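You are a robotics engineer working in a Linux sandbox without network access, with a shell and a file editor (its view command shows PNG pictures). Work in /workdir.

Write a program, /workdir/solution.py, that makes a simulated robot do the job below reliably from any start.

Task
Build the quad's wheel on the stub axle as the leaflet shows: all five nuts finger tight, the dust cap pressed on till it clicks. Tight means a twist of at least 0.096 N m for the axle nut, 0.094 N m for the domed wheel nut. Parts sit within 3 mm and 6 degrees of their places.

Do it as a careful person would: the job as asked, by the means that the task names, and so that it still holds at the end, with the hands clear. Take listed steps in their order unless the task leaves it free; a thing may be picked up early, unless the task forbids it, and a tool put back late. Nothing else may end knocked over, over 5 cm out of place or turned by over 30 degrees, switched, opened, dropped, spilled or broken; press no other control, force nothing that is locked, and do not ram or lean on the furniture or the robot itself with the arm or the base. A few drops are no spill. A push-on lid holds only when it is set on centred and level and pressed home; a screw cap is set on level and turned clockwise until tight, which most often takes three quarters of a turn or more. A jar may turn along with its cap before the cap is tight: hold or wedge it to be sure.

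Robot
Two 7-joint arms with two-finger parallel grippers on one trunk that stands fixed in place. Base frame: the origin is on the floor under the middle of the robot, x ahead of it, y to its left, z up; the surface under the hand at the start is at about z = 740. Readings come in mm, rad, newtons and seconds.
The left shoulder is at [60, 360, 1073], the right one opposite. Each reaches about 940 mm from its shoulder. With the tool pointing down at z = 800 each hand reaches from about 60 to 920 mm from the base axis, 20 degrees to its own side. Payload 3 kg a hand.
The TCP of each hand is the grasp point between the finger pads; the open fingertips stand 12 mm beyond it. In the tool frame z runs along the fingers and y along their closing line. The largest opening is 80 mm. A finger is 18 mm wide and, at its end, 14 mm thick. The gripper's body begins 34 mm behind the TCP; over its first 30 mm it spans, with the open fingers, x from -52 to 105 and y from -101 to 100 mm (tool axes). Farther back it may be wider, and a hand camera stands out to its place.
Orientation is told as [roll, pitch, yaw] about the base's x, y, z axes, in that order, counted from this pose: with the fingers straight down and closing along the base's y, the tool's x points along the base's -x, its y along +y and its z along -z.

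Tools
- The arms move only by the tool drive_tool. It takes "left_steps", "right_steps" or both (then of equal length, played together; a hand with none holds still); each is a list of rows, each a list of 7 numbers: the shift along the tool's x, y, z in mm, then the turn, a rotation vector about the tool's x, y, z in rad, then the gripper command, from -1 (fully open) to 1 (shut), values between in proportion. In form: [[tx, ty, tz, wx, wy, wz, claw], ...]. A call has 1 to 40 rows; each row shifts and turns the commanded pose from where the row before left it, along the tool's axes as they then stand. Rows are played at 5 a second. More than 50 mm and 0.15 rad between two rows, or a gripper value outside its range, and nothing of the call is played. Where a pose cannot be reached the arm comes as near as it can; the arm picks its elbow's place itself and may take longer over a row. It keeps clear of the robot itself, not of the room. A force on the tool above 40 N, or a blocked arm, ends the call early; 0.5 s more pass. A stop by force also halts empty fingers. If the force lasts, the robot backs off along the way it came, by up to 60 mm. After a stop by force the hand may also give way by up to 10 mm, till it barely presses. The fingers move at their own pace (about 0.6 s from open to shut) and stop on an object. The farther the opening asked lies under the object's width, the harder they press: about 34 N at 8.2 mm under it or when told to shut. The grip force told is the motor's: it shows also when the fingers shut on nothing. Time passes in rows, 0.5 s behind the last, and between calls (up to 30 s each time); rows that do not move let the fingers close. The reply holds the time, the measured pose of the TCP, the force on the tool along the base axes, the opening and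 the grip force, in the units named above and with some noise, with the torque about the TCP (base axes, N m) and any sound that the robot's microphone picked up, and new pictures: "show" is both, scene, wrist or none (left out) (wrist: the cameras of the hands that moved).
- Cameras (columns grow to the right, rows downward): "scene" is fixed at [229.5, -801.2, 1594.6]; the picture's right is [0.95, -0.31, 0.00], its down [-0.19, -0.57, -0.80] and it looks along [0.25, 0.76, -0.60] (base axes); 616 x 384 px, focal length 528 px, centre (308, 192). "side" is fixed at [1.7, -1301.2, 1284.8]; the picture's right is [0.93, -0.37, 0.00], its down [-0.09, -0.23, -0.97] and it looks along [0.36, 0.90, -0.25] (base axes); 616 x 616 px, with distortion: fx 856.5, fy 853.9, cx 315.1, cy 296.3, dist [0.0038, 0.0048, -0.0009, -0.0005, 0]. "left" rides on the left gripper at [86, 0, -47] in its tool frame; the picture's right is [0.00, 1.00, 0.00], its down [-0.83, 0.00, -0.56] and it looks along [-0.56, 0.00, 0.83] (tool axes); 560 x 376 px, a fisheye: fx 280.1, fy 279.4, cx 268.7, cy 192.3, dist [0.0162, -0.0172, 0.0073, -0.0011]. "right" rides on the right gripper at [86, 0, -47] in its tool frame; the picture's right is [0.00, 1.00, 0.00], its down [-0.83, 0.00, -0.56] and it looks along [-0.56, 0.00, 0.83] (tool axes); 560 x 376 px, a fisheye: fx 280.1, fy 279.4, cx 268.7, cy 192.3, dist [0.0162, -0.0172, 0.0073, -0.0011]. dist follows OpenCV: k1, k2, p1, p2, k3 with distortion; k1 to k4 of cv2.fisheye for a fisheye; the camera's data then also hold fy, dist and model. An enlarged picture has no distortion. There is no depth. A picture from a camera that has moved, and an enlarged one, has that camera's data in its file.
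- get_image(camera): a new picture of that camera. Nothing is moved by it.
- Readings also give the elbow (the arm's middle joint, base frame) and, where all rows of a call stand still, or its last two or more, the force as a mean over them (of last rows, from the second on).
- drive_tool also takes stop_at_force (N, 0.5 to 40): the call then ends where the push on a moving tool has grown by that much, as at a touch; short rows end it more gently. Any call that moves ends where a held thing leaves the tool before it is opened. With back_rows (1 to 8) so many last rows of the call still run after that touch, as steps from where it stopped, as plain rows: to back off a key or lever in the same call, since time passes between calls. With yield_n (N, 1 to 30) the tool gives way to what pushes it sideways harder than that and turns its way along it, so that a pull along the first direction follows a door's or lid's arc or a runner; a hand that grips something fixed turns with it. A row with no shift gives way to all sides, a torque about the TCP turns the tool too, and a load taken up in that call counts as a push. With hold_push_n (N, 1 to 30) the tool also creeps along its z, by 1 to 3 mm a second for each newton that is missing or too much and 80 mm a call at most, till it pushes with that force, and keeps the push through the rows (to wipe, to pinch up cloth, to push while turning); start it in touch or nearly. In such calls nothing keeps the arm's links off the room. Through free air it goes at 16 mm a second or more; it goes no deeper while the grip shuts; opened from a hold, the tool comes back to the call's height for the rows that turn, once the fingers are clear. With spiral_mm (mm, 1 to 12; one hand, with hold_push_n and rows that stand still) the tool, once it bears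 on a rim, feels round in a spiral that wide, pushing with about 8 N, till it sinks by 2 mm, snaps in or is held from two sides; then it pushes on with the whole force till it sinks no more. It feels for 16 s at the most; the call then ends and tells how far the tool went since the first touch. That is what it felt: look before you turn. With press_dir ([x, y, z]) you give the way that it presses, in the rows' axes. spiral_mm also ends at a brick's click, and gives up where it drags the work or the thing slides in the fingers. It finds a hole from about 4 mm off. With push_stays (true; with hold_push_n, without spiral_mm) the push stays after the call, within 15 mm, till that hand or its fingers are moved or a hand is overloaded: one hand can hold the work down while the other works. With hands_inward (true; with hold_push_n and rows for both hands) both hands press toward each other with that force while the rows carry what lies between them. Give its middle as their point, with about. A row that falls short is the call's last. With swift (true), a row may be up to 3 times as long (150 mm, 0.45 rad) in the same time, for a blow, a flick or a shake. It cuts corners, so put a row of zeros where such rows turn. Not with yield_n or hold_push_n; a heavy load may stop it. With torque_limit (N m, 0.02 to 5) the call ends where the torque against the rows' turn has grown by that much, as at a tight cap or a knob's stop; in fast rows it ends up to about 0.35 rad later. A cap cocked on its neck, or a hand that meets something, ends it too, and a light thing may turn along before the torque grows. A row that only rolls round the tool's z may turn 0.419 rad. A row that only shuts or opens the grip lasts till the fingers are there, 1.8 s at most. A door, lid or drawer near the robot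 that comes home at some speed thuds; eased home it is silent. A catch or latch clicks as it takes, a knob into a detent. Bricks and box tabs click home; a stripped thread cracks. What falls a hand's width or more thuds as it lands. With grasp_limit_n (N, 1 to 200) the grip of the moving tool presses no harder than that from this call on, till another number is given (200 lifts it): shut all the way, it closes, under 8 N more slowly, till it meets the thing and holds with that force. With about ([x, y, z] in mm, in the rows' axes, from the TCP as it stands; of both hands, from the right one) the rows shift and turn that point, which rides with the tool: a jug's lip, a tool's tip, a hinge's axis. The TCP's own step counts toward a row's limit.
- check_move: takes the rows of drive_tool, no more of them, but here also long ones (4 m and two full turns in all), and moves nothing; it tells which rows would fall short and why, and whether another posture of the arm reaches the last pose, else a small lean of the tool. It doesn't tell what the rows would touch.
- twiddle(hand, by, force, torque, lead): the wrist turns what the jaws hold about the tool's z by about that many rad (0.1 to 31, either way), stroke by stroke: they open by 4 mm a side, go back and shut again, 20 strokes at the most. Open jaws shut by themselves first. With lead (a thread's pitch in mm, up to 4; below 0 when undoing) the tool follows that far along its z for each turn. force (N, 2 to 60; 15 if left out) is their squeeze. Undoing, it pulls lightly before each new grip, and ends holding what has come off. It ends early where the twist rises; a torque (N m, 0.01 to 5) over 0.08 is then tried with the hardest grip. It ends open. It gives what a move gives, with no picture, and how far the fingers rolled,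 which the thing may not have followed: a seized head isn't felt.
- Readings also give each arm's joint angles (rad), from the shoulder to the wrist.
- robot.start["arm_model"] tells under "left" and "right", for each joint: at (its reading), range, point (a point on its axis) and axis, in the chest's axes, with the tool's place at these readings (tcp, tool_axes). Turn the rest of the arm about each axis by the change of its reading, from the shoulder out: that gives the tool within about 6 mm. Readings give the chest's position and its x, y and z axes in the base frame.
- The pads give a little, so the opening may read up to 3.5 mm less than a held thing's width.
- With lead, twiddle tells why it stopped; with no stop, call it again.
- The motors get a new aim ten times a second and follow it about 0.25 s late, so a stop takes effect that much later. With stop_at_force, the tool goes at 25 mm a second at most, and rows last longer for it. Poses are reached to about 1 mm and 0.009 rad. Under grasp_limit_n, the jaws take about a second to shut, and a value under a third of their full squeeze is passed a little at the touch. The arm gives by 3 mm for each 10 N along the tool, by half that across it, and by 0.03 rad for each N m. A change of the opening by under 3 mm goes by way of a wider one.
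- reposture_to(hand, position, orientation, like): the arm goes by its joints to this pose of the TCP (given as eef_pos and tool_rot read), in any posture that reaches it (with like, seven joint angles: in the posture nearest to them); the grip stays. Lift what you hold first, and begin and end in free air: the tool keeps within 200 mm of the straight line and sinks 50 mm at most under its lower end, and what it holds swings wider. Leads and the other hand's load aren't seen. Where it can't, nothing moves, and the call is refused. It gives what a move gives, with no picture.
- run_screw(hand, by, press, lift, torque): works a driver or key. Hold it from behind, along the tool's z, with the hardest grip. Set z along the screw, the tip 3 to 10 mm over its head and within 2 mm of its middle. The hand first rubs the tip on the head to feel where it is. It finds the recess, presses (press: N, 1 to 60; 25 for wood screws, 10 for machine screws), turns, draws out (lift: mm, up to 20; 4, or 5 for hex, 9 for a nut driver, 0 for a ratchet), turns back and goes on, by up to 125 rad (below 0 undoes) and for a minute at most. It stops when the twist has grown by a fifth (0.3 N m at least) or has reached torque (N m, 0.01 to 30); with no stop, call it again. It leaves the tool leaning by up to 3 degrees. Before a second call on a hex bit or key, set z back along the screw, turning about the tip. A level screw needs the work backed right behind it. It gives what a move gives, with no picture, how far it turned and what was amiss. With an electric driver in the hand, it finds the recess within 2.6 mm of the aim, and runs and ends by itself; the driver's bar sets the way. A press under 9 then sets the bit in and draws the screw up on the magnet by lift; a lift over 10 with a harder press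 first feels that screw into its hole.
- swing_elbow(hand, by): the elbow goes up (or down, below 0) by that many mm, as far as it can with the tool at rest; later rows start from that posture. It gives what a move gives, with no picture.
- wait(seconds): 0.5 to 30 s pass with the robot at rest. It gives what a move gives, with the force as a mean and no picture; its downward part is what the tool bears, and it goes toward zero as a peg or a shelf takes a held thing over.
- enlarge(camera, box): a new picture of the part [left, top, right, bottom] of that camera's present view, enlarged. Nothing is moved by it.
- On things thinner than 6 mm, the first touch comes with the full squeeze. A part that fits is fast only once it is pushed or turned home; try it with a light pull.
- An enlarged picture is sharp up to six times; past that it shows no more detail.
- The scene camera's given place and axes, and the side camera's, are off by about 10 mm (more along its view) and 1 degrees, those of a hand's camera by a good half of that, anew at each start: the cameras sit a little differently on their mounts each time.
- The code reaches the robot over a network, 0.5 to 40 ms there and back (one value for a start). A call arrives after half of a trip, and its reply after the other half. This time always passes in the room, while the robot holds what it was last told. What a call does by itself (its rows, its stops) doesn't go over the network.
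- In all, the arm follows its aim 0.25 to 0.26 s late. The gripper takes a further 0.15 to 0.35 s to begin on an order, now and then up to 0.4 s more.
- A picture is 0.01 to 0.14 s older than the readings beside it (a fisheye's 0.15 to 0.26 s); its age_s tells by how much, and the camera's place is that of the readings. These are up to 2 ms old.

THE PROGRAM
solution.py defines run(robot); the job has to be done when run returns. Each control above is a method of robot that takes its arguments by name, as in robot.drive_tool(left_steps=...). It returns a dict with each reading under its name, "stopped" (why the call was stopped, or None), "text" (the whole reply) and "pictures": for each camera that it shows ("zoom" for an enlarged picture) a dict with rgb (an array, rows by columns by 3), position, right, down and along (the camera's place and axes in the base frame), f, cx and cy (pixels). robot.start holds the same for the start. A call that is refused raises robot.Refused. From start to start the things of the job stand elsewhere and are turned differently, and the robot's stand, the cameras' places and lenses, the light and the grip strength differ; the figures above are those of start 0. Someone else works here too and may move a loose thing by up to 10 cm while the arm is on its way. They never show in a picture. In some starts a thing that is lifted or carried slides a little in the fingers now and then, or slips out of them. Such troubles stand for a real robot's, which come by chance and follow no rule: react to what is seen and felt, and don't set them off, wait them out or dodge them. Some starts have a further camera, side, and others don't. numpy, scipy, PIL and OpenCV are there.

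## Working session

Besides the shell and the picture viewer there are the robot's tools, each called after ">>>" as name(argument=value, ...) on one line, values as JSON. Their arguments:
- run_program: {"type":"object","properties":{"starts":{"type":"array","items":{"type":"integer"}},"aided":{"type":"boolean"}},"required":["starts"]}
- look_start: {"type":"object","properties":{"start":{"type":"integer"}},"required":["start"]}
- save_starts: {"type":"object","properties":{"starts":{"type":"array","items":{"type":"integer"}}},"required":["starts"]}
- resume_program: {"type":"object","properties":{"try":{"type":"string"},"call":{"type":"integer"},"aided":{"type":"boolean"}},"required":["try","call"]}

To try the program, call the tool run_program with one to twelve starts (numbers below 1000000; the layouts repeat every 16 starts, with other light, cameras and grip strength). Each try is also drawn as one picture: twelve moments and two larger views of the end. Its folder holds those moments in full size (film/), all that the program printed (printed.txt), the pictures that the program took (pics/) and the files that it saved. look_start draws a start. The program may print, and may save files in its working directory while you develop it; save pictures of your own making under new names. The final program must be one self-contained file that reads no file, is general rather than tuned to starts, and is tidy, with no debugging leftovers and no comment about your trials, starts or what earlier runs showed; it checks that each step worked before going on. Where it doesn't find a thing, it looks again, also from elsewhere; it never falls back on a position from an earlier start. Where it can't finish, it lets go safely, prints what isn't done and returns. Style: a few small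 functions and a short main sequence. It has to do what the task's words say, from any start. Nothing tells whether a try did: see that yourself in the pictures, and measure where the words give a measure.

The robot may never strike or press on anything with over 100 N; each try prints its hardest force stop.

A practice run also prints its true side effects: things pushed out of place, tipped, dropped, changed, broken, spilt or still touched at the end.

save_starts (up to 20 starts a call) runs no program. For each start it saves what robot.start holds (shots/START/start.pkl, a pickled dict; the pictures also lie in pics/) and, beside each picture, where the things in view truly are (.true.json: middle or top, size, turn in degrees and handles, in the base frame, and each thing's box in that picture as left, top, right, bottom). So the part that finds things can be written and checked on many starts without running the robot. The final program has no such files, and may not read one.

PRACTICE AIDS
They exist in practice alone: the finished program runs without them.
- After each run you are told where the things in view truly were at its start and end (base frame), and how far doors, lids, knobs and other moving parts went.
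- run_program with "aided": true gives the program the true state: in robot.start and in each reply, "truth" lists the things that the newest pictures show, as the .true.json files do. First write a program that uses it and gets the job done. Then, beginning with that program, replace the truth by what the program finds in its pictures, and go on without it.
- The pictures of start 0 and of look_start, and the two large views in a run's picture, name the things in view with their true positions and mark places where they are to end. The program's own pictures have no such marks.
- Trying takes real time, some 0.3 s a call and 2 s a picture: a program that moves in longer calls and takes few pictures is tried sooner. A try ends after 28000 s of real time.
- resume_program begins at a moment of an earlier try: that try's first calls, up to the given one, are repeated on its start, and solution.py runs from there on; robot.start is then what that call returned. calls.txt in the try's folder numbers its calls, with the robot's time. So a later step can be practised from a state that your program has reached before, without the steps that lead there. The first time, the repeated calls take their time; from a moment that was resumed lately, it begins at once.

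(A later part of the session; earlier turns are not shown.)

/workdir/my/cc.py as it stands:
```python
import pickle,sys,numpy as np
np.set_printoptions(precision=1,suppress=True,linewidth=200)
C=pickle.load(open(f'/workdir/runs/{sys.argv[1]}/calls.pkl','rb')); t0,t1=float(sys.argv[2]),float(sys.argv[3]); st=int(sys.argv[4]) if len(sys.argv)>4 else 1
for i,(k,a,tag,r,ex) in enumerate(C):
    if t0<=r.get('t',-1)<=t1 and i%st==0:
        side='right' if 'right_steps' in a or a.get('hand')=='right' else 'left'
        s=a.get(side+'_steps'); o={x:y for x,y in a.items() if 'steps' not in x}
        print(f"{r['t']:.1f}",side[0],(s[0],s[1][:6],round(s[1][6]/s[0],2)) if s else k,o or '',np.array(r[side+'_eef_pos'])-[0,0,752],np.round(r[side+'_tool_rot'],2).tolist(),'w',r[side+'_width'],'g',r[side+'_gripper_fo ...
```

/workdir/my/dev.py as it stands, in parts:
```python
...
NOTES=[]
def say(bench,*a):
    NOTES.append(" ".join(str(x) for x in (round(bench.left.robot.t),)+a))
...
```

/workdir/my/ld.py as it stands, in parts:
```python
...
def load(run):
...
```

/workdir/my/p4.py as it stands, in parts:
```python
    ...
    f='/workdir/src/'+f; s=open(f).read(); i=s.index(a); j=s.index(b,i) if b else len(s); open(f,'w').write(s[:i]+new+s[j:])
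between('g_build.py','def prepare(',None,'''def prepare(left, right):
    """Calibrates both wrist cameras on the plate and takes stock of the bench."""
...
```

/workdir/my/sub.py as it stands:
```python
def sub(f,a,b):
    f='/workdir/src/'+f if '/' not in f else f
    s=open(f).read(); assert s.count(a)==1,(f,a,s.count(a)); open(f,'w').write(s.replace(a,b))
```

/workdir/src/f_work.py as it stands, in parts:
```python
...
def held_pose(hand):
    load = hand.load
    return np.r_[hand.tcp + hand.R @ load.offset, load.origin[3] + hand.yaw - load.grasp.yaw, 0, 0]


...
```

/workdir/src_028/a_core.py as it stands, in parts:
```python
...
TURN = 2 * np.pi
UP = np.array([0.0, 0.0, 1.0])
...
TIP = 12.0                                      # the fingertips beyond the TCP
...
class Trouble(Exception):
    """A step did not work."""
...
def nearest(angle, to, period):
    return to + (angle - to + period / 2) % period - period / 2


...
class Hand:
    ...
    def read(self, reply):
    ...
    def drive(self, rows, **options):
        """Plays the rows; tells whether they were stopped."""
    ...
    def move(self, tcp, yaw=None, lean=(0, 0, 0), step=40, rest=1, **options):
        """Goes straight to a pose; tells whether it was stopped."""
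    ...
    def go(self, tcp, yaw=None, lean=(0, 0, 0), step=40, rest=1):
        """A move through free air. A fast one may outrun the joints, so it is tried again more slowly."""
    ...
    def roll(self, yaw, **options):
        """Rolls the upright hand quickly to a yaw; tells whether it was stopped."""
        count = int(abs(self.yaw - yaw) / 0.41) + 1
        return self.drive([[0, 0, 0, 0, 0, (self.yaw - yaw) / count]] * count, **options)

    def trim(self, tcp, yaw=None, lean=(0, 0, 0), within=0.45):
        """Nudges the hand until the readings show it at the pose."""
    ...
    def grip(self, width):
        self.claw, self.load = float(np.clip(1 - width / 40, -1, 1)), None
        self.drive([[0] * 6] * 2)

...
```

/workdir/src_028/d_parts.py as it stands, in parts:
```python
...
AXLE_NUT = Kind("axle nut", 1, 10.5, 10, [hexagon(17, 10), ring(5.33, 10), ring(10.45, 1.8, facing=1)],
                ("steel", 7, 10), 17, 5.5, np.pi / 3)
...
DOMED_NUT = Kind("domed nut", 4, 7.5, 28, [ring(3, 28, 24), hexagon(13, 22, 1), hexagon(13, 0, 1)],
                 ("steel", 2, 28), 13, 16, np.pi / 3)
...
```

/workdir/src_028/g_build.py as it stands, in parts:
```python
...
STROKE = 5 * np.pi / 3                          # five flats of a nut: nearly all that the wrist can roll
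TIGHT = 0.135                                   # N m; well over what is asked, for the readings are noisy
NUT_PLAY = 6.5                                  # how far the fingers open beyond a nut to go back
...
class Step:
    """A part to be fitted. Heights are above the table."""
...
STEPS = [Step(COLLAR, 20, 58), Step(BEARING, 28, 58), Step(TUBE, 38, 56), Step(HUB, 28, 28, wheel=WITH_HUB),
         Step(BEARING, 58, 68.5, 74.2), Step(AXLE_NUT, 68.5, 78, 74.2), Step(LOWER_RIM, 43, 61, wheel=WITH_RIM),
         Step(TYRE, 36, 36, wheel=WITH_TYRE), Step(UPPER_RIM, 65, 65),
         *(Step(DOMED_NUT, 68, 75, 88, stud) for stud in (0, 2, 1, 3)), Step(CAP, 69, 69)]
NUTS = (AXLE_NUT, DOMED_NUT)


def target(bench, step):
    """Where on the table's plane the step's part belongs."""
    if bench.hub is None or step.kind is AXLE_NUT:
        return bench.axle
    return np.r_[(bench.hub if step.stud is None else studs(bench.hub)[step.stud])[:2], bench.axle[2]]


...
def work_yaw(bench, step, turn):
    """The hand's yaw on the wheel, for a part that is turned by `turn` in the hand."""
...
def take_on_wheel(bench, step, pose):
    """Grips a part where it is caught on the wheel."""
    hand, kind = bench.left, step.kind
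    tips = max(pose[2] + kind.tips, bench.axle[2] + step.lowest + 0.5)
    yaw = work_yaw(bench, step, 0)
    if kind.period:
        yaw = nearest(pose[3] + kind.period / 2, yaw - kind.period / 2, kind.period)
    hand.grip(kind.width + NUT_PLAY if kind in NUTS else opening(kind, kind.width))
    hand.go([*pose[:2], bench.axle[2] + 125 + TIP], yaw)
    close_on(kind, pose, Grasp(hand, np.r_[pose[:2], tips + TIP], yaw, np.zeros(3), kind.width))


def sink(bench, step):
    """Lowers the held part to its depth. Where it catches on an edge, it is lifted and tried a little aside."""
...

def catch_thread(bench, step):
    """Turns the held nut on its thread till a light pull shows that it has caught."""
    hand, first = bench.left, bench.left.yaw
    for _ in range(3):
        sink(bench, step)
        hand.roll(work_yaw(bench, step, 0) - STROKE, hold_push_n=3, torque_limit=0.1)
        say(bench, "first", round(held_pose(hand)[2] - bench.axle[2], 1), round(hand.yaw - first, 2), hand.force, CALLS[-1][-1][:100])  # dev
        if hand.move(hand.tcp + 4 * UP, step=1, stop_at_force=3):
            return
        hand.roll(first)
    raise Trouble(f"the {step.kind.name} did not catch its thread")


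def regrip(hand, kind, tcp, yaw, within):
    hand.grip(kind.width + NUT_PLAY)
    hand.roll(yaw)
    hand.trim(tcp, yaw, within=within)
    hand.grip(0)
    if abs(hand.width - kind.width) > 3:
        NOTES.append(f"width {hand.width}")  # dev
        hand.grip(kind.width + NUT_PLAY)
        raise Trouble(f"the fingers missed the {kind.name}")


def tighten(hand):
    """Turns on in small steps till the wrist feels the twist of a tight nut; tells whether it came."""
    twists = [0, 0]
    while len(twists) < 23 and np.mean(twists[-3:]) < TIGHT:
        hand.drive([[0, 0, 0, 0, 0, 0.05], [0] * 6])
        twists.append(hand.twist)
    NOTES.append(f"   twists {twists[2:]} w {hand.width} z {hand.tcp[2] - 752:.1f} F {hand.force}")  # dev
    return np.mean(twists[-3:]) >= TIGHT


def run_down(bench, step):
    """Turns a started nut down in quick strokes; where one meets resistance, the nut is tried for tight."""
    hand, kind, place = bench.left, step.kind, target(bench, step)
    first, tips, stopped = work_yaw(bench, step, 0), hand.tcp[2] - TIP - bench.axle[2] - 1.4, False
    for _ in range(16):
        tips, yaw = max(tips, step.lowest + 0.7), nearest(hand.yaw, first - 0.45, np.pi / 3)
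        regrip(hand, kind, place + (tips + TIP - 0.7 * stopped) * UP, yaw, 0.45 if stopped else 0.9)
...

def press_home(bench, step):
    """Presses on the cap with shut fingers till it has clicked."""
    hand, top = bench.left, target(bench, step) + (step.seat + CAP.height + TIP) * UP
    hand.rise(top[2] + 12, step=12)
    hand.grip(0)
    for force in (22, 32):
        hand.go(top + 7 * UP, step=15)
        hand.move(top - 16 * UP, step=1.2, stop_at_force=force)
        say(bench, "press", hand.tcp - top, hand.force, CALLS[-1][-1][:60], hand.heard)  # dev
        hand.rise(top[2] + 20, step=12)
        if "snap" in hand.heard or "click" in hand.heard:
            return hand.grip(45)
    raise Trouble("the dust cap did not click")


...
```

View /workdir/my/m1.png

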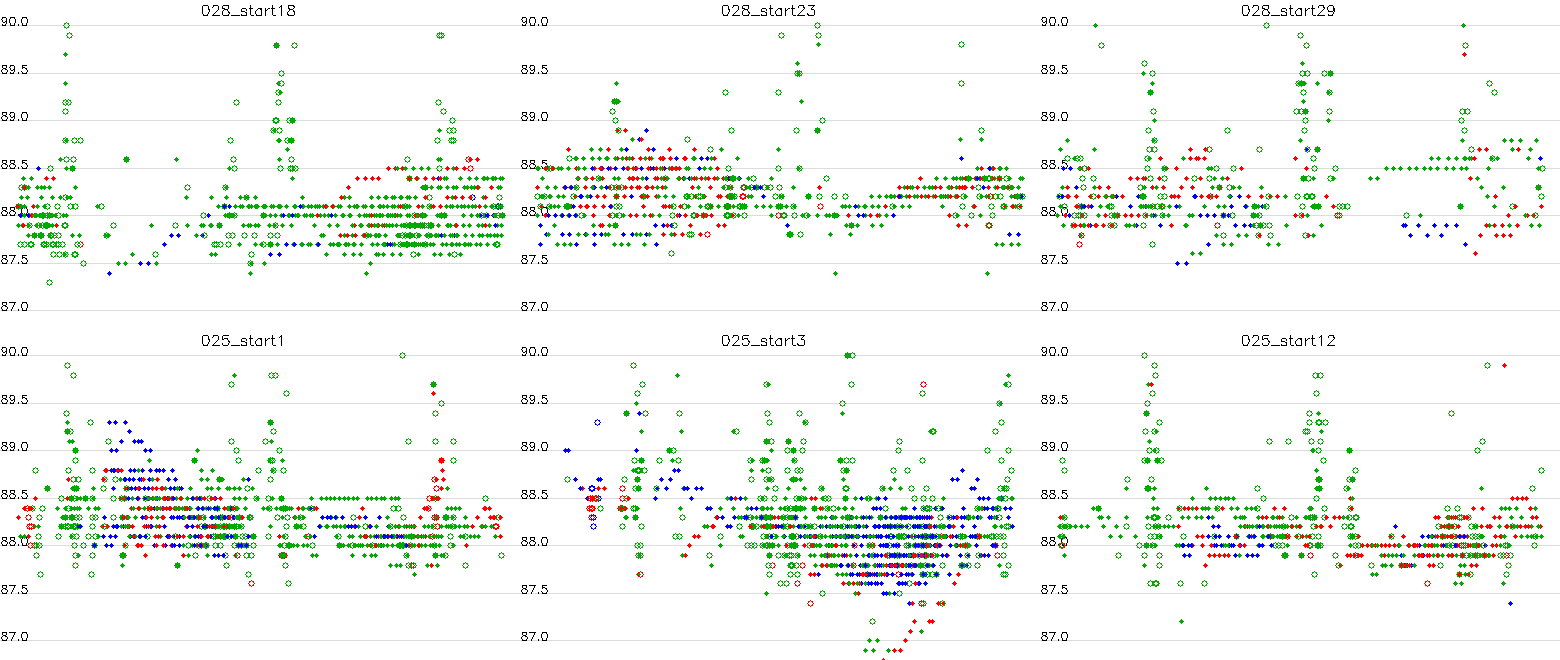

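```bash
cd /workdir; python3 - <<'E'
import pickle,numpy as np
for run in ('028_start18','028_start23','028_start29'):
    L=pickle.load(open(f'runs/{run}/log.pkl','rb')); last=None
    for e in L:
        if e['tag'].startswith('wheel') and e['t']>640:
            s=[(t['name'][-8:],t['foot_top_z'],t['tilt'],t['yaw'],t['centre'][:2]) for t in e['truth'] if ('rim' in t['name'] or 'tyre' in t['name'] or 'hub' in t['name']) and t['centre'][2]>780]
            if s!=last: print(run,e['t'],e['tag'],s)
            last=s
E
python3 my/cc.py 028_start23 700 812 | cut -c1-190 | sed -e 's/0\.0, 0\.0, 0\.0, 0\.0, 0\.0,//' | awk 'NR<75'
```

```text
028_start18 675.5 wheel upper rim half [('heel hub', [768.0, 821.0], 0, -46.0, [638.0, 245.0]), ('rim half', [783.0, 805.0], 180, -46.0, [637.0, 246.0]), ('rim half', [805.0, 828.0], 0, -47.0, [637.0, 246.0]), ('bly tyre', [776.0, 834.0], 0, 55.0, [637.0, 246.0])]
028_start18 803.1 wheel domed nut [('heel hub', [768.0, 821.0], 0, -52.0, [637.0, 246.0]), ('rim half', [783.0, 805.0], 180, -52.0, [637.0, 246.0]), ('rim half', [805.0, 828.0], 0, -53.0, [637.0, 246.0]), ('bly tyre', [776.0, 834.0], 0, 50.0, [637.0, 246.0])]
028_start18 944.5 wheel domed nut [('heel hub', [768.0, 821.0], 0, -56.0, [638.0, 245.0]), ('rim half', [783.0, 805.0], 180, -56.0, [637.0, 245.0]), ('rim half', [805.0, 828.0], 0, -57.0, [637.0, 245.0]), ('bly tyre', [776.0, 834.0], 0, 46.0, [637.0, 245.0])]
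028_start18 1292.3 wheel domed nut [('heel hub', [768.0, 821.0], 0, -62.0, [637.0, 245.0]), ('rim half', [783.0, 805.0], 180, -62.0, [637.0, 245.0]), ('rim half', [805.0, 828.0], 0, -64.0, [637.0, 246.0]), ('bly tyre', [776.0, 834.0], 0, 39.0, [637.0, 246.0])]
028_start18 1747.0 wheel domed nut [('heel hub', [768.0, 821.0], 0, -69.0, [639.0, 245.0]), ('rim half', [783.0, 805.0], 180, -69.0, [638.0, 245.0]), ('rim half', [805.0, 828.0], 0, -71.0, [638.0, 246.0]), ('bly tyre', [776.0, 834.0], 0, 32.0, [638.0, 245.0])]
028_start23 641.2 wheel tyre [('heel hub', [768.0, 821.0], 0, -44.0, [688.0, 244.0]), ('rim half', [783.0, 805.0], 180, -42.0, [688.0, 245.0]), ('bly tyre', [776.0, 834.0], 0, 55.0, [688.0, 245.0])]
028_start23 681.6 wheel upper rim half [('heel hub', [768.0, 821.0], 0, -44.0, [687.0, 244.0]), ('rim half', [783.0, 805.0], 180, -42.0, [687.0, 244.0]), ('rim half', [805.0, 828.0], 0, -134.0, [687.0, 244.0]), ('bly tyre', [776.0, 834.0], 0, 55.0, [687.0, 244.0])]
028_start23 894.6 wheel domed nut [('heel hub', [768.0, 821.0], 0, -53.0, [687.0, 246.0]), ('rim half', [783.0, 805.0], 180, -54.0, [688.0, 245.0]), ('rim half', [805.0, 828.0], 0, -145.0, [688.0, 245.0]), ('bly tyre', [776.0, 834.0], 0, 44.0, [688.0, 245.0])]
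028_start23 1262.8 wheel domed nut [('heel hub', [768.0, 821.0], 0, -66.0, [688.0, 244.0]), ('rim half', [783.0, 805.0], 180, -67.0, [688.0, 244.0]), ('rim half', [805.0, 828.0], 0, -158.0, [688.0, 244.0]), ('bly tyre', [776.0, 834.0], 0, 30.0, [688.0, 244.0])]
028_start23 1576.4 wheel domed nut [('heel hub', [768.0, 821.0], 0, -74.0, [688.0, 244.0]), ('rim half', [783.0, 805.0], 180, -75.0, [688.0, 244.0]), ('rim half', [805.0, 828.0], 0, -167.0, [688.0, 244.0]), ('bly tyre', [776.0, 834.0], 0, 21.0, [689.0, 244.0])]
028_start29 657.5 wheel axle nut [('heel hub', [768.0, 821.0], 0, -45.0, [688.0, 195.0])]
028_start29 738.5 wheel lower rim half [('heel hub', [768.0, 821.0], 0, -45.0, [688.0, 196.0]), ('rim half', [783.0, 805.0], 180, -43.0, [688.0, 194.0])]
028_start29 979.3 wheel tyre [('heel hub', [768.0, 821.0], 0, -45.0, [688.0, 196.0]), ('rim half', [783.0, 805.0], 180, -44.0, [688.0, 196.0]), ('bly tyre', [776.0, 834.0], 0, -45.0, [689.0, 195.0])]
028_start29 1022.0 wheel upper rim half [('heel hub', [768.0, 821.0], 0, -45.0, [688.0, 196.0]), ('rim half', [783.0, 805.0], 180, -44.0, [688.0, 196.0]), ('rim half', [805.0, 828.0], 0, 135.0, [688.0, 195.0]), ('bly tyre', [776.0, 834.0], 0, -45.0, [689.0, 195.0])]
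028_start29 1155.1 wheel domed nut [('heel hub', [768.0, 821.0], 0, -55.0, [688.0, 196.0]), ('rim half', [783.0, 805.0], 180, -54.0, [688.0, 196.0]), ('rim half', [805.0, 828.0], 0, 124.0, [687.0, 195.0]), ('bly tyre', [776.0, 834.0], 0, -55.0, [688.0, 195.0])]
028_start29 1415.3 wheel domed nut [('heel hub', [768.0, 821.0], 0, -72.0, [689.0, 194.0]), ('rim half', [783.0, 805.0], 180, -71.0, [689.0, 194.0]), ('rim half', [805.0, 828.0], 0, 107.0, [688.0, 194.0]), ('bly tyre', [776.0, 834.0], 0, -73.0, [688.0, 195.0])]
028_start29 1613.6 wheel domed nut [('heel hub', [768.0, 821.0], 0, -80.0, [687.0, 195.0]), ('rim half', [783.0, 805.0], 180, -80.0, [688.0, 195.0]), ('rim half', [805.0, 828.0], 0, 98.0, [686.0, 195.0]), ('bly tyre', [776.0, 834.0], 0, -83.0, [687.0, 196.0])]
028_start29 1801.6 wheel domed nut [('heel hub', [768.0, 821.0], 0, -86.0, [689.0, 195.0]), ('rim half', [783.0, 805.0], 180, -86.0, [689.0, 195.0]), ('rim half', [805.0, 828.0], 0, 92.0, [688.0, 195.0]), ('bly tyre', [776.0, 834.0], 0, -89.0, [688.0, 195.0])]
700.5 l (2, [-0.02, 0.03, -10.0, -0.0, 0.0, -0.0], 1.0)  [699.9  -6.8  25.5] [0.0, -0.0, -0.36] w 12.2 g 30.1 F [0.3, 0.4, -0.2] T 0.0 
702.0 l (4, [-0.38, 0.29, -95.7, -0.0, -0.0, 0.0], 1.0)  [700.9  -7.9 120.7] [0.0, -0.0, -0.36] w 12.2 g 29.3 F [0.2, 0.7, -0.4] T -0.01 
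704.3 l (9, [32.89, 249.67, -0.27, 0.0, 0.0, -0.35], 1.0)  [721.1 246.3 122.9] [0.0, -0.0, -0.02] w 12.2 g 30.2 F [-0.2, -0.1, -1.2] T -0.03 
707.8 l (15, [1.55, -0.82, 1.69, -0.0, 0.01, -1.7], 1.0)  [720.  243.1 121.5] [0.0, 0.0, 1.68] w 12.2 g 30.3 F [-0.3, 0.6, -1.0] T 0.04 
709.0 l (3, [-1.26, -0.67, 16.3, 0.0, 0.0, -0.0], 1.0)  [720.7 244.5 105.2] [0.0, 0.0, 1.68] w 12.2 g 30.4 F [0.5, 1.3, -0.6] T -0.01 
712.6 l (15, [0.03, 0.08, 15.0, 0.0, 0.0, -0.0], 1.0) {'stop_at_force': 3.5} [720.9 244.2  91.6] [-0.0, -0.0, 1.68] w 12.2 g 30.2 F [0.3, 1.1, 2.5] T -0.04 
716.8 l (13, [ 5.24], 1.0) {'hold_push_n': 3, 'torque_limit': 0.1} [720.7 243.9  90.4] [-0.0, 0.0, 2.72] w 12.2 g 30.2 F [0.4, -0.2, 2.4] T -0.02 
718.4 l (6, [0.01, -0.0, -4.0, -0.0, -0.0, -0.0], 1.0) {'stop_at_force': 3} [720.6 243.9  90.5] [-0.0, 0.0, 2.72] w 12.2 g 29.5 F [-0.1, 0.7, -1.1] T 0.0 stopped in row 5 (left hand): the fo
719.7 l (2, [ 0.0], 0.51)  [720.6 244.   90.5] [-0.0, 0.0, 2.72] w 19.0 g 0.1 F [1.6, 0.6, -0.2] T 0.0 
722.8 l (13, [ -5.24], 0.51)  [720.  243.7  90.8] [-0.0, 0.0, 1.68] w 19.0 g 0.1 F [0.4, 0.6, 0.7] T -0.03 
723.8 l (2, [-0.6, -0.36, 1.1, -0.0, -0.0, 0.01], 0.51)  [720.5 244.6  89.4] [0.0, -0.0, 1.67] w 19.0 g 0.0 F [0.2, 0.8, -0.4] T -0.01 
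725.1 l (2, [ 0.0], 1.0)  [720.7 244.5  89.4] [0.0, -0.0, 1.67] w 12.5 g 29.9 F [0.3, -0.3, -0.1] T 0.01 
728.2 l (13, [ 5.23], 1.0) {'torque_limit': 0.1} [720.7 244.1  88.5] [-0.0, -0.0, 2.72] w 12.5 g 30.0 F [-3.8, -0.4, -0.1] T 0.0 
729.5 l (2, [ 0.0], 0.51)  [720.7 244.2  89.3] [-0.0, -0.0, 2.72] w 19.8 g 0.1 F [-0.4, 0.4, 0.3] T -0.01 
732.7 l (13, [ -5.23], 0.51)  [721.  244.4  89.4] [0.0, 0.0, 1.68] w 19.8 g 0.1 F [0.4, -0.6, 0.0] T -0.02 
734.0 l (2, [ 0.0], 1.0)  [721.1 244.6  89.5] [0.0, -0.0, 1.67] w 12.3 g 30.1 F [0.9, 0.2, 0.2] T 0.01 
737.1 l (13, [ 5.23], 1.0) {'torque_limit': 0.1} [720.6 244.6  88.7] [-0.0, 0.0, 2.73] w 12.3 g 29.7 F [-0.1, 0.8, 0.5] T 0.0 
738.3 l (2, [ 0.0], 0.51)  [721.  244.3  89.7] [-0.0, 0.0, 2.72] w 19.1 g 0.1 F [0.1, 0.6, 0.5] T -0.01 
741.4 l (13, [ -5.24], 0.51)  [721.1 245.3  90.2] [0.0, -0.0, 1.69] w 19.1 g 0.2 F [-0.6, -0.2, -0.1] T -0.04 
742.3 l (2, [0.36, 0.47, 1.04, 0.0, 0.0, 0.01], 0.51)  [720.6 244.8  88.8] [0.0, -0.0, 1.67] w 19.1 g 0.0 F [0.2, -0.2, 0.5] T 0.01 
743.6 l (2, [ 0.0], 1.0)  [720.8 243.8  89.1] [0.0, -0.0, 1.67] w 12.2 g 29.9 F [0.9, -1.3, -0.1] T -0.03 
746.8 l (13, [ 5.23], 1.0) {'torque_limit': 0.1} [720.7 243.9  88.3] [-0.0, 0.0, 2.72] w 12.2 g 30.0 F [1.5, -0.8, -0.1] T 0.0 
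748.1 l (2, [ 0.0], 0.51)  [720.5 244.1  88. ] [-0.0, 0.0, 2.72] w 19.4 g 0.0 F [-0.6, 0.0, -1.0] T 0.02 
751.2 l (13, [ -5.23], 0.51)  [720.3 244.5  88.4] [0.0, 0.0, 1.68] w 19.4 g 0.1 F [1.3, -0.7, -0.3] T -0.01 
752.4 l (2, [ 0.0], 1.0)  [720.8 244.5  88.4] [0.0, 0.0, 1.68] w 11.9 g 30.1 F [-0.5, -0.6, -0.6] T 0.0 
755.2 l (13, [ 5.24], 1.0) {'torque_limit': 0.1} [720.3 242.1  87.7] [0.0, -0.0, -1.6] w 11.9 g 29.9 F [-0.2, -1.4, 0.5] T 0.01 stopped in row 9 (left hand): the torq
756.4 l (2, [ 0.0], 0.51)  [720.3 242.   87.7] [0.0, -0.0, -1.6] w 19.0 g 0.1 F [0.3, -0.1, 0.7] T 0.04 
758.5 l (8, [ -3.14], 0.51)  [720.2 242.5  87.7] [-0.01, 0.0, 1.56] w 19.0 g 0.1 F [1.4, 1.2, -0.6] T -0.02 
759.4 l (2, [-1.41, -0.14, -0.13, -0.01, -0.0, 0.01], 0.51)  [720.6 243.1  87.9] [0.0, -0.0, 1.54] w 19.0 g 0.0 F [-0.2, 0.0, 0.6] T 0.01 
760.4 l (2, [-1.01, 0.13, 0.0, 0.0, 0.0, -0.01], 0.51)  [720.4 244.   88.2] [0.0, -0.0, 1.54] w 19.0 g 0.1 F [-0.6, 1.0, -0.3] T 0.01 
761.4 l (2, [-0.43, -0.02, 0.2, 0.0, 0.0, -0.01], 0.51)  [720.  244.6  88. ] [0.0, -0.0, 1.55] w 19.0 g 0.1 F [0.8, 0.4, 2.0] T -0.02 
762.4 l (2, [-0.05, -0.29, 0.07, 0.0, 0.0, 0.0], 0.51)  [720.8 244.4  87.9] [-0.0, 0.0, 1.55] w 19.2 g 0.4 F [0.6, -0.3, 2.3] T 0.03 
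763.5 l (2, [ 0.0], 1.0)  [720.6 244.5  88. ] [-0.0, 0.0, 1.55] w 12.1 g 29.9 F [-1.2, 0.2, 0.3] T 0.01 
764.4 l (2, [ 0.05], 1.0)  [720.9 244.5  87.9] [-0.0, 0.01, 1.5] w 12.1 g 30.3 F [-0.2, 0.1, 2.2] T -0.01 
765.4 l (2, [ 0.05], 1.0)  [720.8 244.5  88. ] [-0.0, 0.01, 1.45] w 12.1 g 30.0 F [0.3, 0.3, 0.3] T 0.0 
766.3 l (2, [ 0.05], 1.0)  [720.9 244.4  88. ] [0.0, 0.0, 1.4] w 12.1 g 29.6 F [0.1, 0.5, 0.3] T -0.02 
767.2 l (2, [ 0.05], 1.0)  [720.6 244.3  88.1] [-0.0, 0.0, 1.35] w 12.1 g 30.1 F [2.8, -0.2, 0.3] T 0.0 
768.1 l (2, [ 0.05], 1.0)  [721.  244.3  88. ] [-0.0, 0.0, 1.3] w 12.1 g 29.9 F [0.3, 0.4, 2.8] T 0.0 
769.1 l (2, [ 0.05], 1.0)  [721.  244.3  88. ] [-0.0, 0.0, 1.25] w 12.1 g 30.0 F [0.7, 0.1, 0.0] T 0.03 
770.0 l (2, [ 0.05], 1.0)  [721.1 244.2  88. ] [-0.0, 0.0, 1.2] w 12.1 g 29.8 F [0.6, -1.1, 0.3] T 0.0 
770.9 l (2, [ 0.05], 1.0)  [721.1 244.3  88. ] [-0.0, 0.0, 1.15] w 12.1 g 29.7 F [1.1, -1.0, -0.1] T 0.0 
771.9 l (2, [ 0.05], 1.0)  [721.1 243.9  88. ] [-0.0, 0.0, 1.1] w 12.1 g 29.9 F [0.8, 0.0, 0.3] T 0.0 
772.8 l (2, [ 0.05], 1.0)  [720.7 243.7  88.3] [-0.0, 0.0, 1.05] w 12.1 g 30.2 F [2.9, -0.5, 0.0] T -0.02 
773.8 l (2, [ 0.05], 1.0)  [720.7 244.   88.3] [-0.01, 0.0, 1.0] w 12.1 g 29.8 F [1.5, -0.1, 0.5] T 0.03 
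774.7 l (2, [ 0.05], 1.0)  [720.8 243.8  88.3] [-0.0, 0.0, 0.95] w 12.1 g 30.6 F [3.5, -1.3, -0.8] T 0.03 
775.6 l (2, [ 0.05], 1.0)  [720.8 243.4  88.3] [-0.01, 0.0, 0.9] w 12.1 g 30.5 F [3.7, -0.6, 0.6] T 0.09 
776.5 l (2, [ 0.05], 1.0)  [720.8 243.6  88.4] [-0.01, 0.0, 0.85] w 12.1 g 30.2 F [1.5, -1.9, 1.1] T 0.03 
777.5 l (2, [ 0.05], 1.0)  [721.2 243.4  88.3] [-0.01, 0.0, 0.8] w 12.1 g 30.0 F [0.4, -3.2, 1.7] T 0.04 
778.4 l (2, [ 0.05], 1.0)  [721.1 243.3  88.3] [-0.01, 0.0, 0.76] w 12.1 g 29.4 F [2.8, -1.8, 0.2] T 0.06 
779.3 l (2, [ 0.05], 1.0)  [721.  243.2  88.4] [-0.01, 0.0, 0.7] w 12.1 g 30.2 F [3.5, -2.8, 0.4] T 0.05 
780.2 l (2, [ 0.05], 1.0)  [721.3 242.5  88.4] [-0.01, 0.0, 0.66] w 12.1 g 30.0 F [2.9, -3.5, -0.1] T 0.12 
781.2 l (2, [ 0.05], 1.0)  [721.3 242.6  88.4] [-0.01, 0.0, 0.61] w 12.1 g 30.3 F [4.1, -3.3, 0.0] T 0.09 
782.1 l (2, [ 0.05], 1.0)  [721.4 242.2  88.4] [-0.01, -0.0, 0.55] w 12.1 g 30.6 F [2.6, -3.9, 0.6] T 0.07 
783.0 l (2, [ 0.05], 1.0)  [721.3 242.6  88.6] [-0.01, -0.0, 0.5] w 12.1 g 30.2 F [3.5, -4.7, 0.1] T 0.09 
786.4 l (10, [ 4.06], 1.0) {'torque_limit': 0.1} [719.7 244.9  87.9] [0.0, -0.0, 2.72] w 12.1 g 29.8 F [0.3, 0.4, 0.7] T 0.01 
787.7 l (2, [ 0.0], 0.51)  [720.7 245.3  87.9] [0.0, 0.0, 2.72] w 19.4 g 1.1 F [0.0, 0.0, 0.5] T 0.01 
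790.8 l (13, [ -5.24], 0.51)  [720.6 244.3  87.7] [-0.0, 0.01, 1.68] w 19.3 g 0.0 F [-0.6, -1.2, 1.9] T 0.01 
791.8 l (2, [-0.24, 0.07, -0.59, -0.0, -0.01, 0.01], 0.51)  [720.3 245.2  88. ] [0.0, -0.0, 1.66] w 19.3 g 0.0 F [-0.1, -0.6, -0.2] T 0.0 
793.1 l (2, [ 0.0], 1.0)  [720.4 245.1  88.2] [-0.0, -0.0, 1.66] w 12.2 g 30.5 F [1.0, 0.7, 0.6] T -0.03 
794.6 l (13, [ 5.22], 1.0) {'torque_limit': 0.1} [720.7 243.6  88.6] [-0.0, 0.0, 0.16] w 12.2 g 30.2 F [1.6, -0.1, 0.4] T 0.04 stopped in row 5 (left hand): the torqu
796.0 l (2, [ 0.0], 0.51)  [720.6 243.5  88.5] [-0.0, 0.0, 0.16] w 19.4 g 0.1 F [0.0, 0.0, 0.0] T 0.03 
797.1 l (3, [ -1.05], 0.51)  [720.  244.3  87.9] [-0.0, 0.0, 1.22] w 19.4 g 0.3 F [0.4, 0.4, 0.4] T -0.01 
798.0 l (2, [-0.32, -0.19, 0.0, -0.0, 0.0, 0.01], 0.51)  [719.9 243.9  87.9] [-0.0, -0.0, 1.2] w 19.4 g 0.0 F [-0.6, 0.6, -0.1] T 0.01 
799.1 l (2, [-0.59, -0.15, 0.0, -0.0, 0.0, -0.01], 0.51)  [721.  244.6  89.2] [-0.0, -0.0, 1.21] w 19.4 g 0.0 F [-0.5, 0.6, 0.8] T 0.0 
800.0 l (2, [0.09, 0.35, 0.84, -0.0, 0.0, -0.0], 0.51)  [721.2 244.6  88.2] [0.0, 0.0, 1.21] w 19.4 g 0.0 F [0.0, 0.1, 0.3] T 0.02 
801.0 l (2, [0.13, 0.47, 0.2, 0.0, -0.0, -0.0], 0.51)  [721.1 244.6  88.3] [-0.0, -0.0, 1.22] w 19.4 g 0.0 F [0.7, -0.1, 0.8] T 0.0 
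801.9 l (2, [0.11, 0.41, 0.26, -0.0, 0.0, 0.01], 0.51)  [720.5 244.3  88. ] [-0.0, -0.0, 1.21] w 19.4 g 0.1 F [-0.1, -0.4, 2.3] T -0.01 
803.2 l (2, [ 0.0], 1.0)  [720.8 244.1  88.1] [0.0, 0.0, 1.21] w 12.2 g 29.9 F [0.3, 0.0, 2.7] T 0.0 
804.2 l (2, [ 0.05], 1.0)  [720.9 244.1  88.1] [0.0, 0.01, 1.16] w 12.2 g 29.8 F [-1.1, -0.7, 2.5] T -0.03 
805.1 l (2, [ 0.05], 1.0)  [720.8 244.4  88.2] [-0.0, 0.01, 1.1] w 12.2 g 29.9 F [1.7, -1.6, 2.7] T 0.0 
806.0 l (2, [ 0.05], 1.0)  [721.  244.1  88.1] [0.0, 0.0, 1.05] w 12.2 g 29.9 F [-0.3, 0.2, 2.8] T 0.03 
806.9 l (2, [ 0.05], 1.0)  [720.7 244.5  88.6] [-0.0, 0.0, 1.0] w 12.2 g 30.3 F [3.2, -1.2, 3.2] T 0.04 
807.9 l (2, [ 0.05], 1.0)  [721.  244.5  88.4] [-0.01, 0.0, 0.96] w 12.2 g 30.2 F [4.5, -1.8, 1.4] T 0.01 
808.8 l (2, [ 0.05], 1.0)  [721.1 244.5  88.3] [-0.0, 0.0, 0.91] w 12.2 g 30.2 F [3.7, -1.2, 3.3] T 0.0 
```

```bash
cd /workdir; python3 - <<'E'
import sys; sys.path.insert(0,'my')
from sub import sub
s=open('src/g_build.py').read()
a=s.index('def catch_thread'); b=s.index('def press_home')
new='''def catch_thread(bench, step):
    """Turns the held nut on its thread till a light pull shows that it has caught; returns how far it has to go."""
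    hand, first = bench.left, bench.left.yaw
    for _ in range(3):
        sink(bench, step)
        hand.roll(work_yaw(bench, step, 0) - STROKE, hold_push_n=3, torque_limit=0.1)
        way = held_pose(hand)[2] - bench.axle[2] - step.seat
        say(bench, "first", round(way, 1), round(hand.yaw - first, 2), hand.force, CALLS[-1][-1][:100])  # dev
        if hand.move(hand.tcp + 4 * UP, step=1, stop_at_force=3):
            return way
        hand.roll(first)
    raise Trouble(f"the {step.kind.name} did not catch its thread")


def regrip(hand, kind, tcp, yaw, within):
    hand.grip(kind.width + NUT_PLAY)
    hand.roll(yaw)
    hand.trim(tcp, yaw, within=within)
    hand.grip(0)
    if abs(hand.width - kind.width) > 3:
        NOTES.append(f"width {hand.width}")  # dev
        hand.grip(kind.width + NUT_PLAY)
        raise Trouble(f"the fingers missed the {kind.name}")


def tighten(hand):
    """Turns on in small steps till the wrist feels the twist of a tight nut; tells whether it came."""
    twists = [0, 0]
    while len(twists) < 16 and np.mean(twists[-3:]) < TIGHT and (len(twists) < 7 or max(twists[-4:]) > 0.05):
        hand.drive([[0, 0, -0.3 * (hand.force[2] > 2), 0, 0, 0.05], [0] * 6])
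        twists.append(hand.twist * (hand.force[2] < 3))     # fingers that rub on the wheel feel a twist too
        NOTES.append(f"      tw {hand.twist} w {hand.width} z {hand.tcp[2] - 752:.1f} F {hand.force}")  # dev
    NOTES.append(f"   twists {twists[2:]} w {hand.width} z {hand.tcp[2] - 752:.1f} F {hand.force}")  # dev
    return np.mean(twists[-3:]) >= TIGHT


def run_down(bench, step, way):
    """Turns a started nut down in quick strokes; where one meets resistance, the nut is tried for tight."""
    hand, kind, place = bench.left, step.kind, target(bench, step)
    (pitch, hold), first, stopped = THREADS[kind], work_yaw(bench, step, 0), False
    for _ in range(20):
        drawn = np.clip(way, 0, pitch * STROKE / TURN)      # the nut draws the fingers down with it
        tips, yaw = max(step.seat + way + hold, step.lowest + drawn), nearest(hand.yaw, first - 0.45, np.pi / 3)
        regrip(hand, kind, place + (tips + TIP) * UP, yaw, 0.4 if way < 2.5 else 0.9)
        if stopped and tighten(hand):
            return hand.grip(kind.width + NUT_PLAY)
        z0 = hand.tcp[2] - TIP - bench.axle[2]  # dev
        stopped = hand.roll(first - STROKE, torque_limit=0.1)
        way -= pitch * (yaw - hand.yaw) / TURN
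        say(bench, "  stroke", (hand.tcp - place)[:2], "tips", round(tips, 1), round(z0, 1), round(hand.tcp[2] - TIP - bench.axle[2], 1), "way", round(way, 1), round(hand.yaw - yaw, 2), hand.width, hand.twist, hand.force, stopped)  # dev
    hand.grip(kind.width + NUT_PLAY)
    raise Trouble(f"the {kind.name} did not come tight")


'''
open('src/g_build.py','w').write(s[:a]+new+s[b:])
sub('g_build.py','''            catch_thread(bench, step)
            run_down(bench, step)
''','''            run_down(bench, step, catch_thread(bench, step))
''')
sub('g_build.py','''NUTS = (AXLE_NUT, DOMED_NUT)
''','''THREADS = {AXLE_NUT: (1.5, 5.5), DOMED_NUT: (1.25, 19)}     # the pitch, and how high the fingertips turn the nut
''')
s=open('src/g_build.py').read().replace(' in NUTS',' in THREADS'); open('src/g_build.py','w').write(s)
sub('g_build.py','Step(AXLE_NUT, 68.5, 78, 74.2)','Step(AXLE_NUT, 68.5, 78, 74.2)')
sub('g_build.py','Step(DOMED_NUT, 68, 75, 88, stud)','Step(DOMED_NUT, 68, 75, 88.6, stud)')
sub('g_build.py','step.lowest + 0.5)','step.lowest + 0.3)')
E
cut -c1-200 runs/028_start29/notes.txt | grep -v "stroke\|twists" | sed -e 's/  */ /g' | cut -c1-140 | head -80
```

```text
CAL left [ 0.98 -2.62 0.89 1.76 -6.28 -3.93 -0.47 -2.64 688.26 195.02 740.17 1.57] 9 35 35.0 0.20
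TOUCH 740.00 [-0.4 0.1 0.1]
CAL left [ 0.93 -2.59 0.97 2. -6.37 -4.16 -0.34 -2.62 688.27 195.04 740. 1.57] 9 35 35.0 0.21
CAL right [ 4.8 -2.65 -5.2 3.44 -13.88 4.34 0.3 -1.4 688.27 195.04 740. 1.57] 5 19 19.0 0.18
112 survey: missing [] []
150 hover brass collar left [665.31 319.8 740. ] [-1.19 -0.12 0. ] 0.86 lean 0.01
163 held brass collar [-0.7 0.06 -0. ] 0.0 0.98 w 20.4 [688.45 195.71 104.8 ] [([689.0, 196.0], 105.0, 0)]
172 sunk [-0.12 0.23 -0.6 ] [-1.4 -2.2 0.1]
178 inspect brass collar [-0.33 -0.25 -0.31] 0.7 True [('s collar', [688.0, 195.0], 20.0, -87.0, 0)]
188 hover wheel bearing left [597.74 -53.13 740. ] [-0.13 0.16 0. ] 0.94 lean 0.00
200 held wheel bearing [ 0.62 0.01 -0. ] 0.0 0.71 w 30.5 [688.01 197.56 104.2 ] [([688.0, 198.0], 104.0, 0)]
205 peck [ 1.71 -0.23 18.4 ] [ 0.2 -0.5 -0.1]
210 peck [-0.19 -0.13 5.8 ] [ 2.2 -3.8 -0.6]
212 peck [ 0.31 -0.23 6.9 ] [-0.5 0.4 -0.3]
214 peck [-0.39 0.37 8.8 ] [-0.2 -1. 0.5]
218 sunk [ 0.38 -0.19 -0.9 ] [-1. 0.3 -0.6]
224 inspect wheel bearing [-0.62 0.26 -0.19] 0.87 True [('s collar', [688.0, 195.0], 20.0, -87.0, 0), (' bearing', [688.0, 195.0], 28.0, -15
232 hover distance tube left [659.89 109.07 740. ] [0.18 0.43 0. ] 0.97 lean 0.00
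247 held distance tube [-0.67 -0.04 -0. ] 0.0 0.67 w 17.3 [689.47 193.62 105.7 ] [([689.0, 194.0], 106.0, 0)]
256 sunk [-0.2 0.64 -1.6 ] [-0.2 0. -0.6]
262 inspect distance tube [-0.18 0.23 -0.01] 0.73 True [('nce tube', [688.0, 195.0], 38.0, -146.0, 0), (' bearing', [688.0, 195.0], 28.0, -1
262 ferry upper rim half [795.35 209.9 ] to [574.27 -2.96] gap 13.7
274 hover upper rim half left [793.45 208.97 740. ] [-1.9 -0.93 -0. ] 0.79 lean 0.00
305 ferry wheel hub [ 747.9 -125.25] to [682.27 -92.96] gap 24.6
321 hover wheel hub right [ 747.58 -125.03 740. ] [-0.31 0.22 -0.01] 0.81 lean 0.00
352 hover wheel hub left [683.05 -91.98 740. ] [0.79 0.98 0.02] 0.78 lean 0.00
368 held wheel hub [ 0.14 -0.28 -0. ] 0.01 0.72 w 40.8 [688.94 194.83 104.5 ] [([689.0, 195.0], 105.0, 0)]
383 peck [ 0.63 -0.84 9.5 ] [-0.5 -0.4 -2.2]
387 sunk [ 0.2 0.92 -0.2 ] [-0.7 0.1 -1.9]
396 hub [-0.35 -0.52 27.78] 0 0.63
396 inspect wheel hub [-0.04 -0.01 -0.33] 0.86 True [(' bearing', [688.0, 195.0], 28.0, -149.0, 0), ('heel hub', [688.0, 194.0], 28.0, -45.0
406 hover wheel bearing left [670.8 -2.46 740. ] [-0.15 -0.08 0. ] 0.92 lean 0.00
422 held wheel bearing [ 0.26 -0.03 -0. ] 0.0 0.73 w 30.4 [688.15 195.3 105.3 ] [([688.0, 195.0], 106.0, 0)]
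428 sunk [-0.39 0.63 -0. ] [ 1.2 -0.1 1.4]
441 hub [-0.16 -0.13 27.64] 0 0.64
441 inspect wheel bearing [-0.48 -0.23 -0.62] 0.63 True [(' bearing', [688.0, 195.0], 28.0, -149.0, 0), ('heel hub', [688.0, 195.0], 28.0, -
450 hover axle nut left [624.07 321.96 740. ] [-0.15 -0.34 0. ] 0.69 lean 0.00
459 TROUBLE the axle nut slipped out of the fingers [621.8 320.6 863.4]
496 survey: missing [] []
532 hover axle nut left [581.71 354.77 740. ] [-0.63 0.25 -0.01] 0.90 lean 0.00
557 held axle nut [-0.15 0. 0. ] 0.05 0.96 w 16.6 [687.52 194.01 102. ] [([688.0, 194.0], 102.0, 0)]
562 sunk [-0.31 0.2 0.1 ] [0.1 0.8 0.4]
566 first 76.5 -5.25 [-0.3 -0.1 2.3] 
659 hub [ 0.06 0.17 27.67] 0 0.63
659 inspect axle nut [-0.05 0.09 0.26] 0.96 True [('heel hub', [688.0, 195.0], 28.0, -45.0, 0), ('axle nut', [688.0, 195.0], 69.0, -57.0, 0)
659 ferry lower rim half [788.49 6.86] to [754.27 33.04] gap 45.3
670 hover lower rim half left [788.05 6.77 740. ] [-0.44 -0.1 -0.03] 0.96 lean 0.12
707 hover lower rim half left [753.73 33.04 740. ] [-0.53 -0. -0.1 ] 0.91 lean 0.01
725 held lower rim half [0.17 0.04 0. ] 0.02 0.84 w 14.2 [686.56 193.6 103.8 ] [([686.0, 194.0], 103.0, 180)]
734 sunk [0.21 0.81 0.6 ] [-2.3 1.1 1.8]
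740 hub [-0.32 0.48 27.61] 90 0.64
740 inspect lower rim half [ 0.19 -1.14 -0.06] 0.65 True [('rim half', [688.0, 194.0], 43.0, -43.0, 180), ('axle nut', [688.0, 195.0], 69.0,
740 ferry domed nut [608.05 96.48] to [691.27 15.04] gap 12.5
756 hover domed nut right [608.08 96.8 740. ] [0.03 0.32 0.05] 0.96 lean 0.01
776 ferry domed nut [643.18 61.51] to [682.27 -47.96] gap 21.0
790 hover domed nut right [643.73 62.06 740. ] [0.55 0.55 0.06] 0.96 lean 0.00
809 ferry domed nut [546.76 139.09] to [520.27 222.04] gap 22.4
825 hover domed nut right [546.61 139.89 740. ] [-0.15 0.8 -0.03] 0.94 lean 0.00
835 TROUBLE the domed nut slipped out of the fingers heard: thud [ 360.2 420.1 1090. ]
875 survey: missing [] []
875 ferry domed nut [525.59 201.76] to [520.27 159.04] gap 20.8
902 hover domed nut right [525.53 203.02 740. ] [-0.05 1.26 -0.11] 0.92 lean 0.01
935 hover tyre left [699.74 464.69 740. ] [ 0.44 -0.4 0. ] 0.84 lean 0.00
959 held tyre [-0.51 -0.15 0. ] 0.0 0.88 w 75.5 [687.42 194.68 104.3 ] [([687.0, 195.0], 104.0, 0)]
970 peck [-0.99 1.32 12.9 ] [ 0.1 0.7 -4.4]
975 sunk [ 1.11 -0.71 0. ] [-0.5 -1. -1.8]
981 hub [-0.42 0.71 27.43] 90 0.71
981 inspect tyre [ 1.33 -0.55 0.2 ] 0.69 True [('bly tyre', [689.0, 195.0], 36.0, -45.0, 0), ('axle nut', [688.0, 195.0], 69.0, -57.0, 0)]
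990 hover upper rim half left [573.35 -3.08 740. ] [-0.22 0.09 0.01] 0.92 lean 0.01
1010 held upper rim half [ 0.14 0.22 -0. ] 0.04 0.58 w 68.8 [686.95 194.8 103.9 ] [([687.0, 194.0], 104.0, 0)]
1018 sunk [ 0.05 -0.58 0.1 ] [-0.4 -0.7 -2.1]
1024 hub [-0.32 0.33 27.51] 0 0.76
1024 inspect upper rim half [-0.04 -0.81 0.78] 0.76 True [('bly tyre', [689.0, 195.0], 36.0, -45.0, 0), ('axle nut', [688.0, 195.0], 69.0, -
1035 hover domed nut left [683.05 -47.3 740. ] [ 0.19 -0.05 0.14] 0.87 lean 0.01
1053 held domed nut [-0.55 0.05 -0. ] 0.17 0.76 w 12.4 [720.3 196.05 106.6 ] [([720.0, 195.0], 107.0, 0)]
1058 sunk [ 0.42 -0.09 0. ] [-0.3 -0.9 2.8]
1062 first 73.7 -5.25 [-2.3 -0.7 2.7] 
1157 hub [-0.19 0.64 27.77] 81 0.69
1157 inspect domed nut [0.14 0.12 0.11] 0.83 True [('heel nut', [720.0, 190.0], 68.0, -102.0, 0)]
1166 hover domed nut left [692.13 16.59 740. ] [-0.28 0.43 -0.13] 0.94 lean 0.01
```

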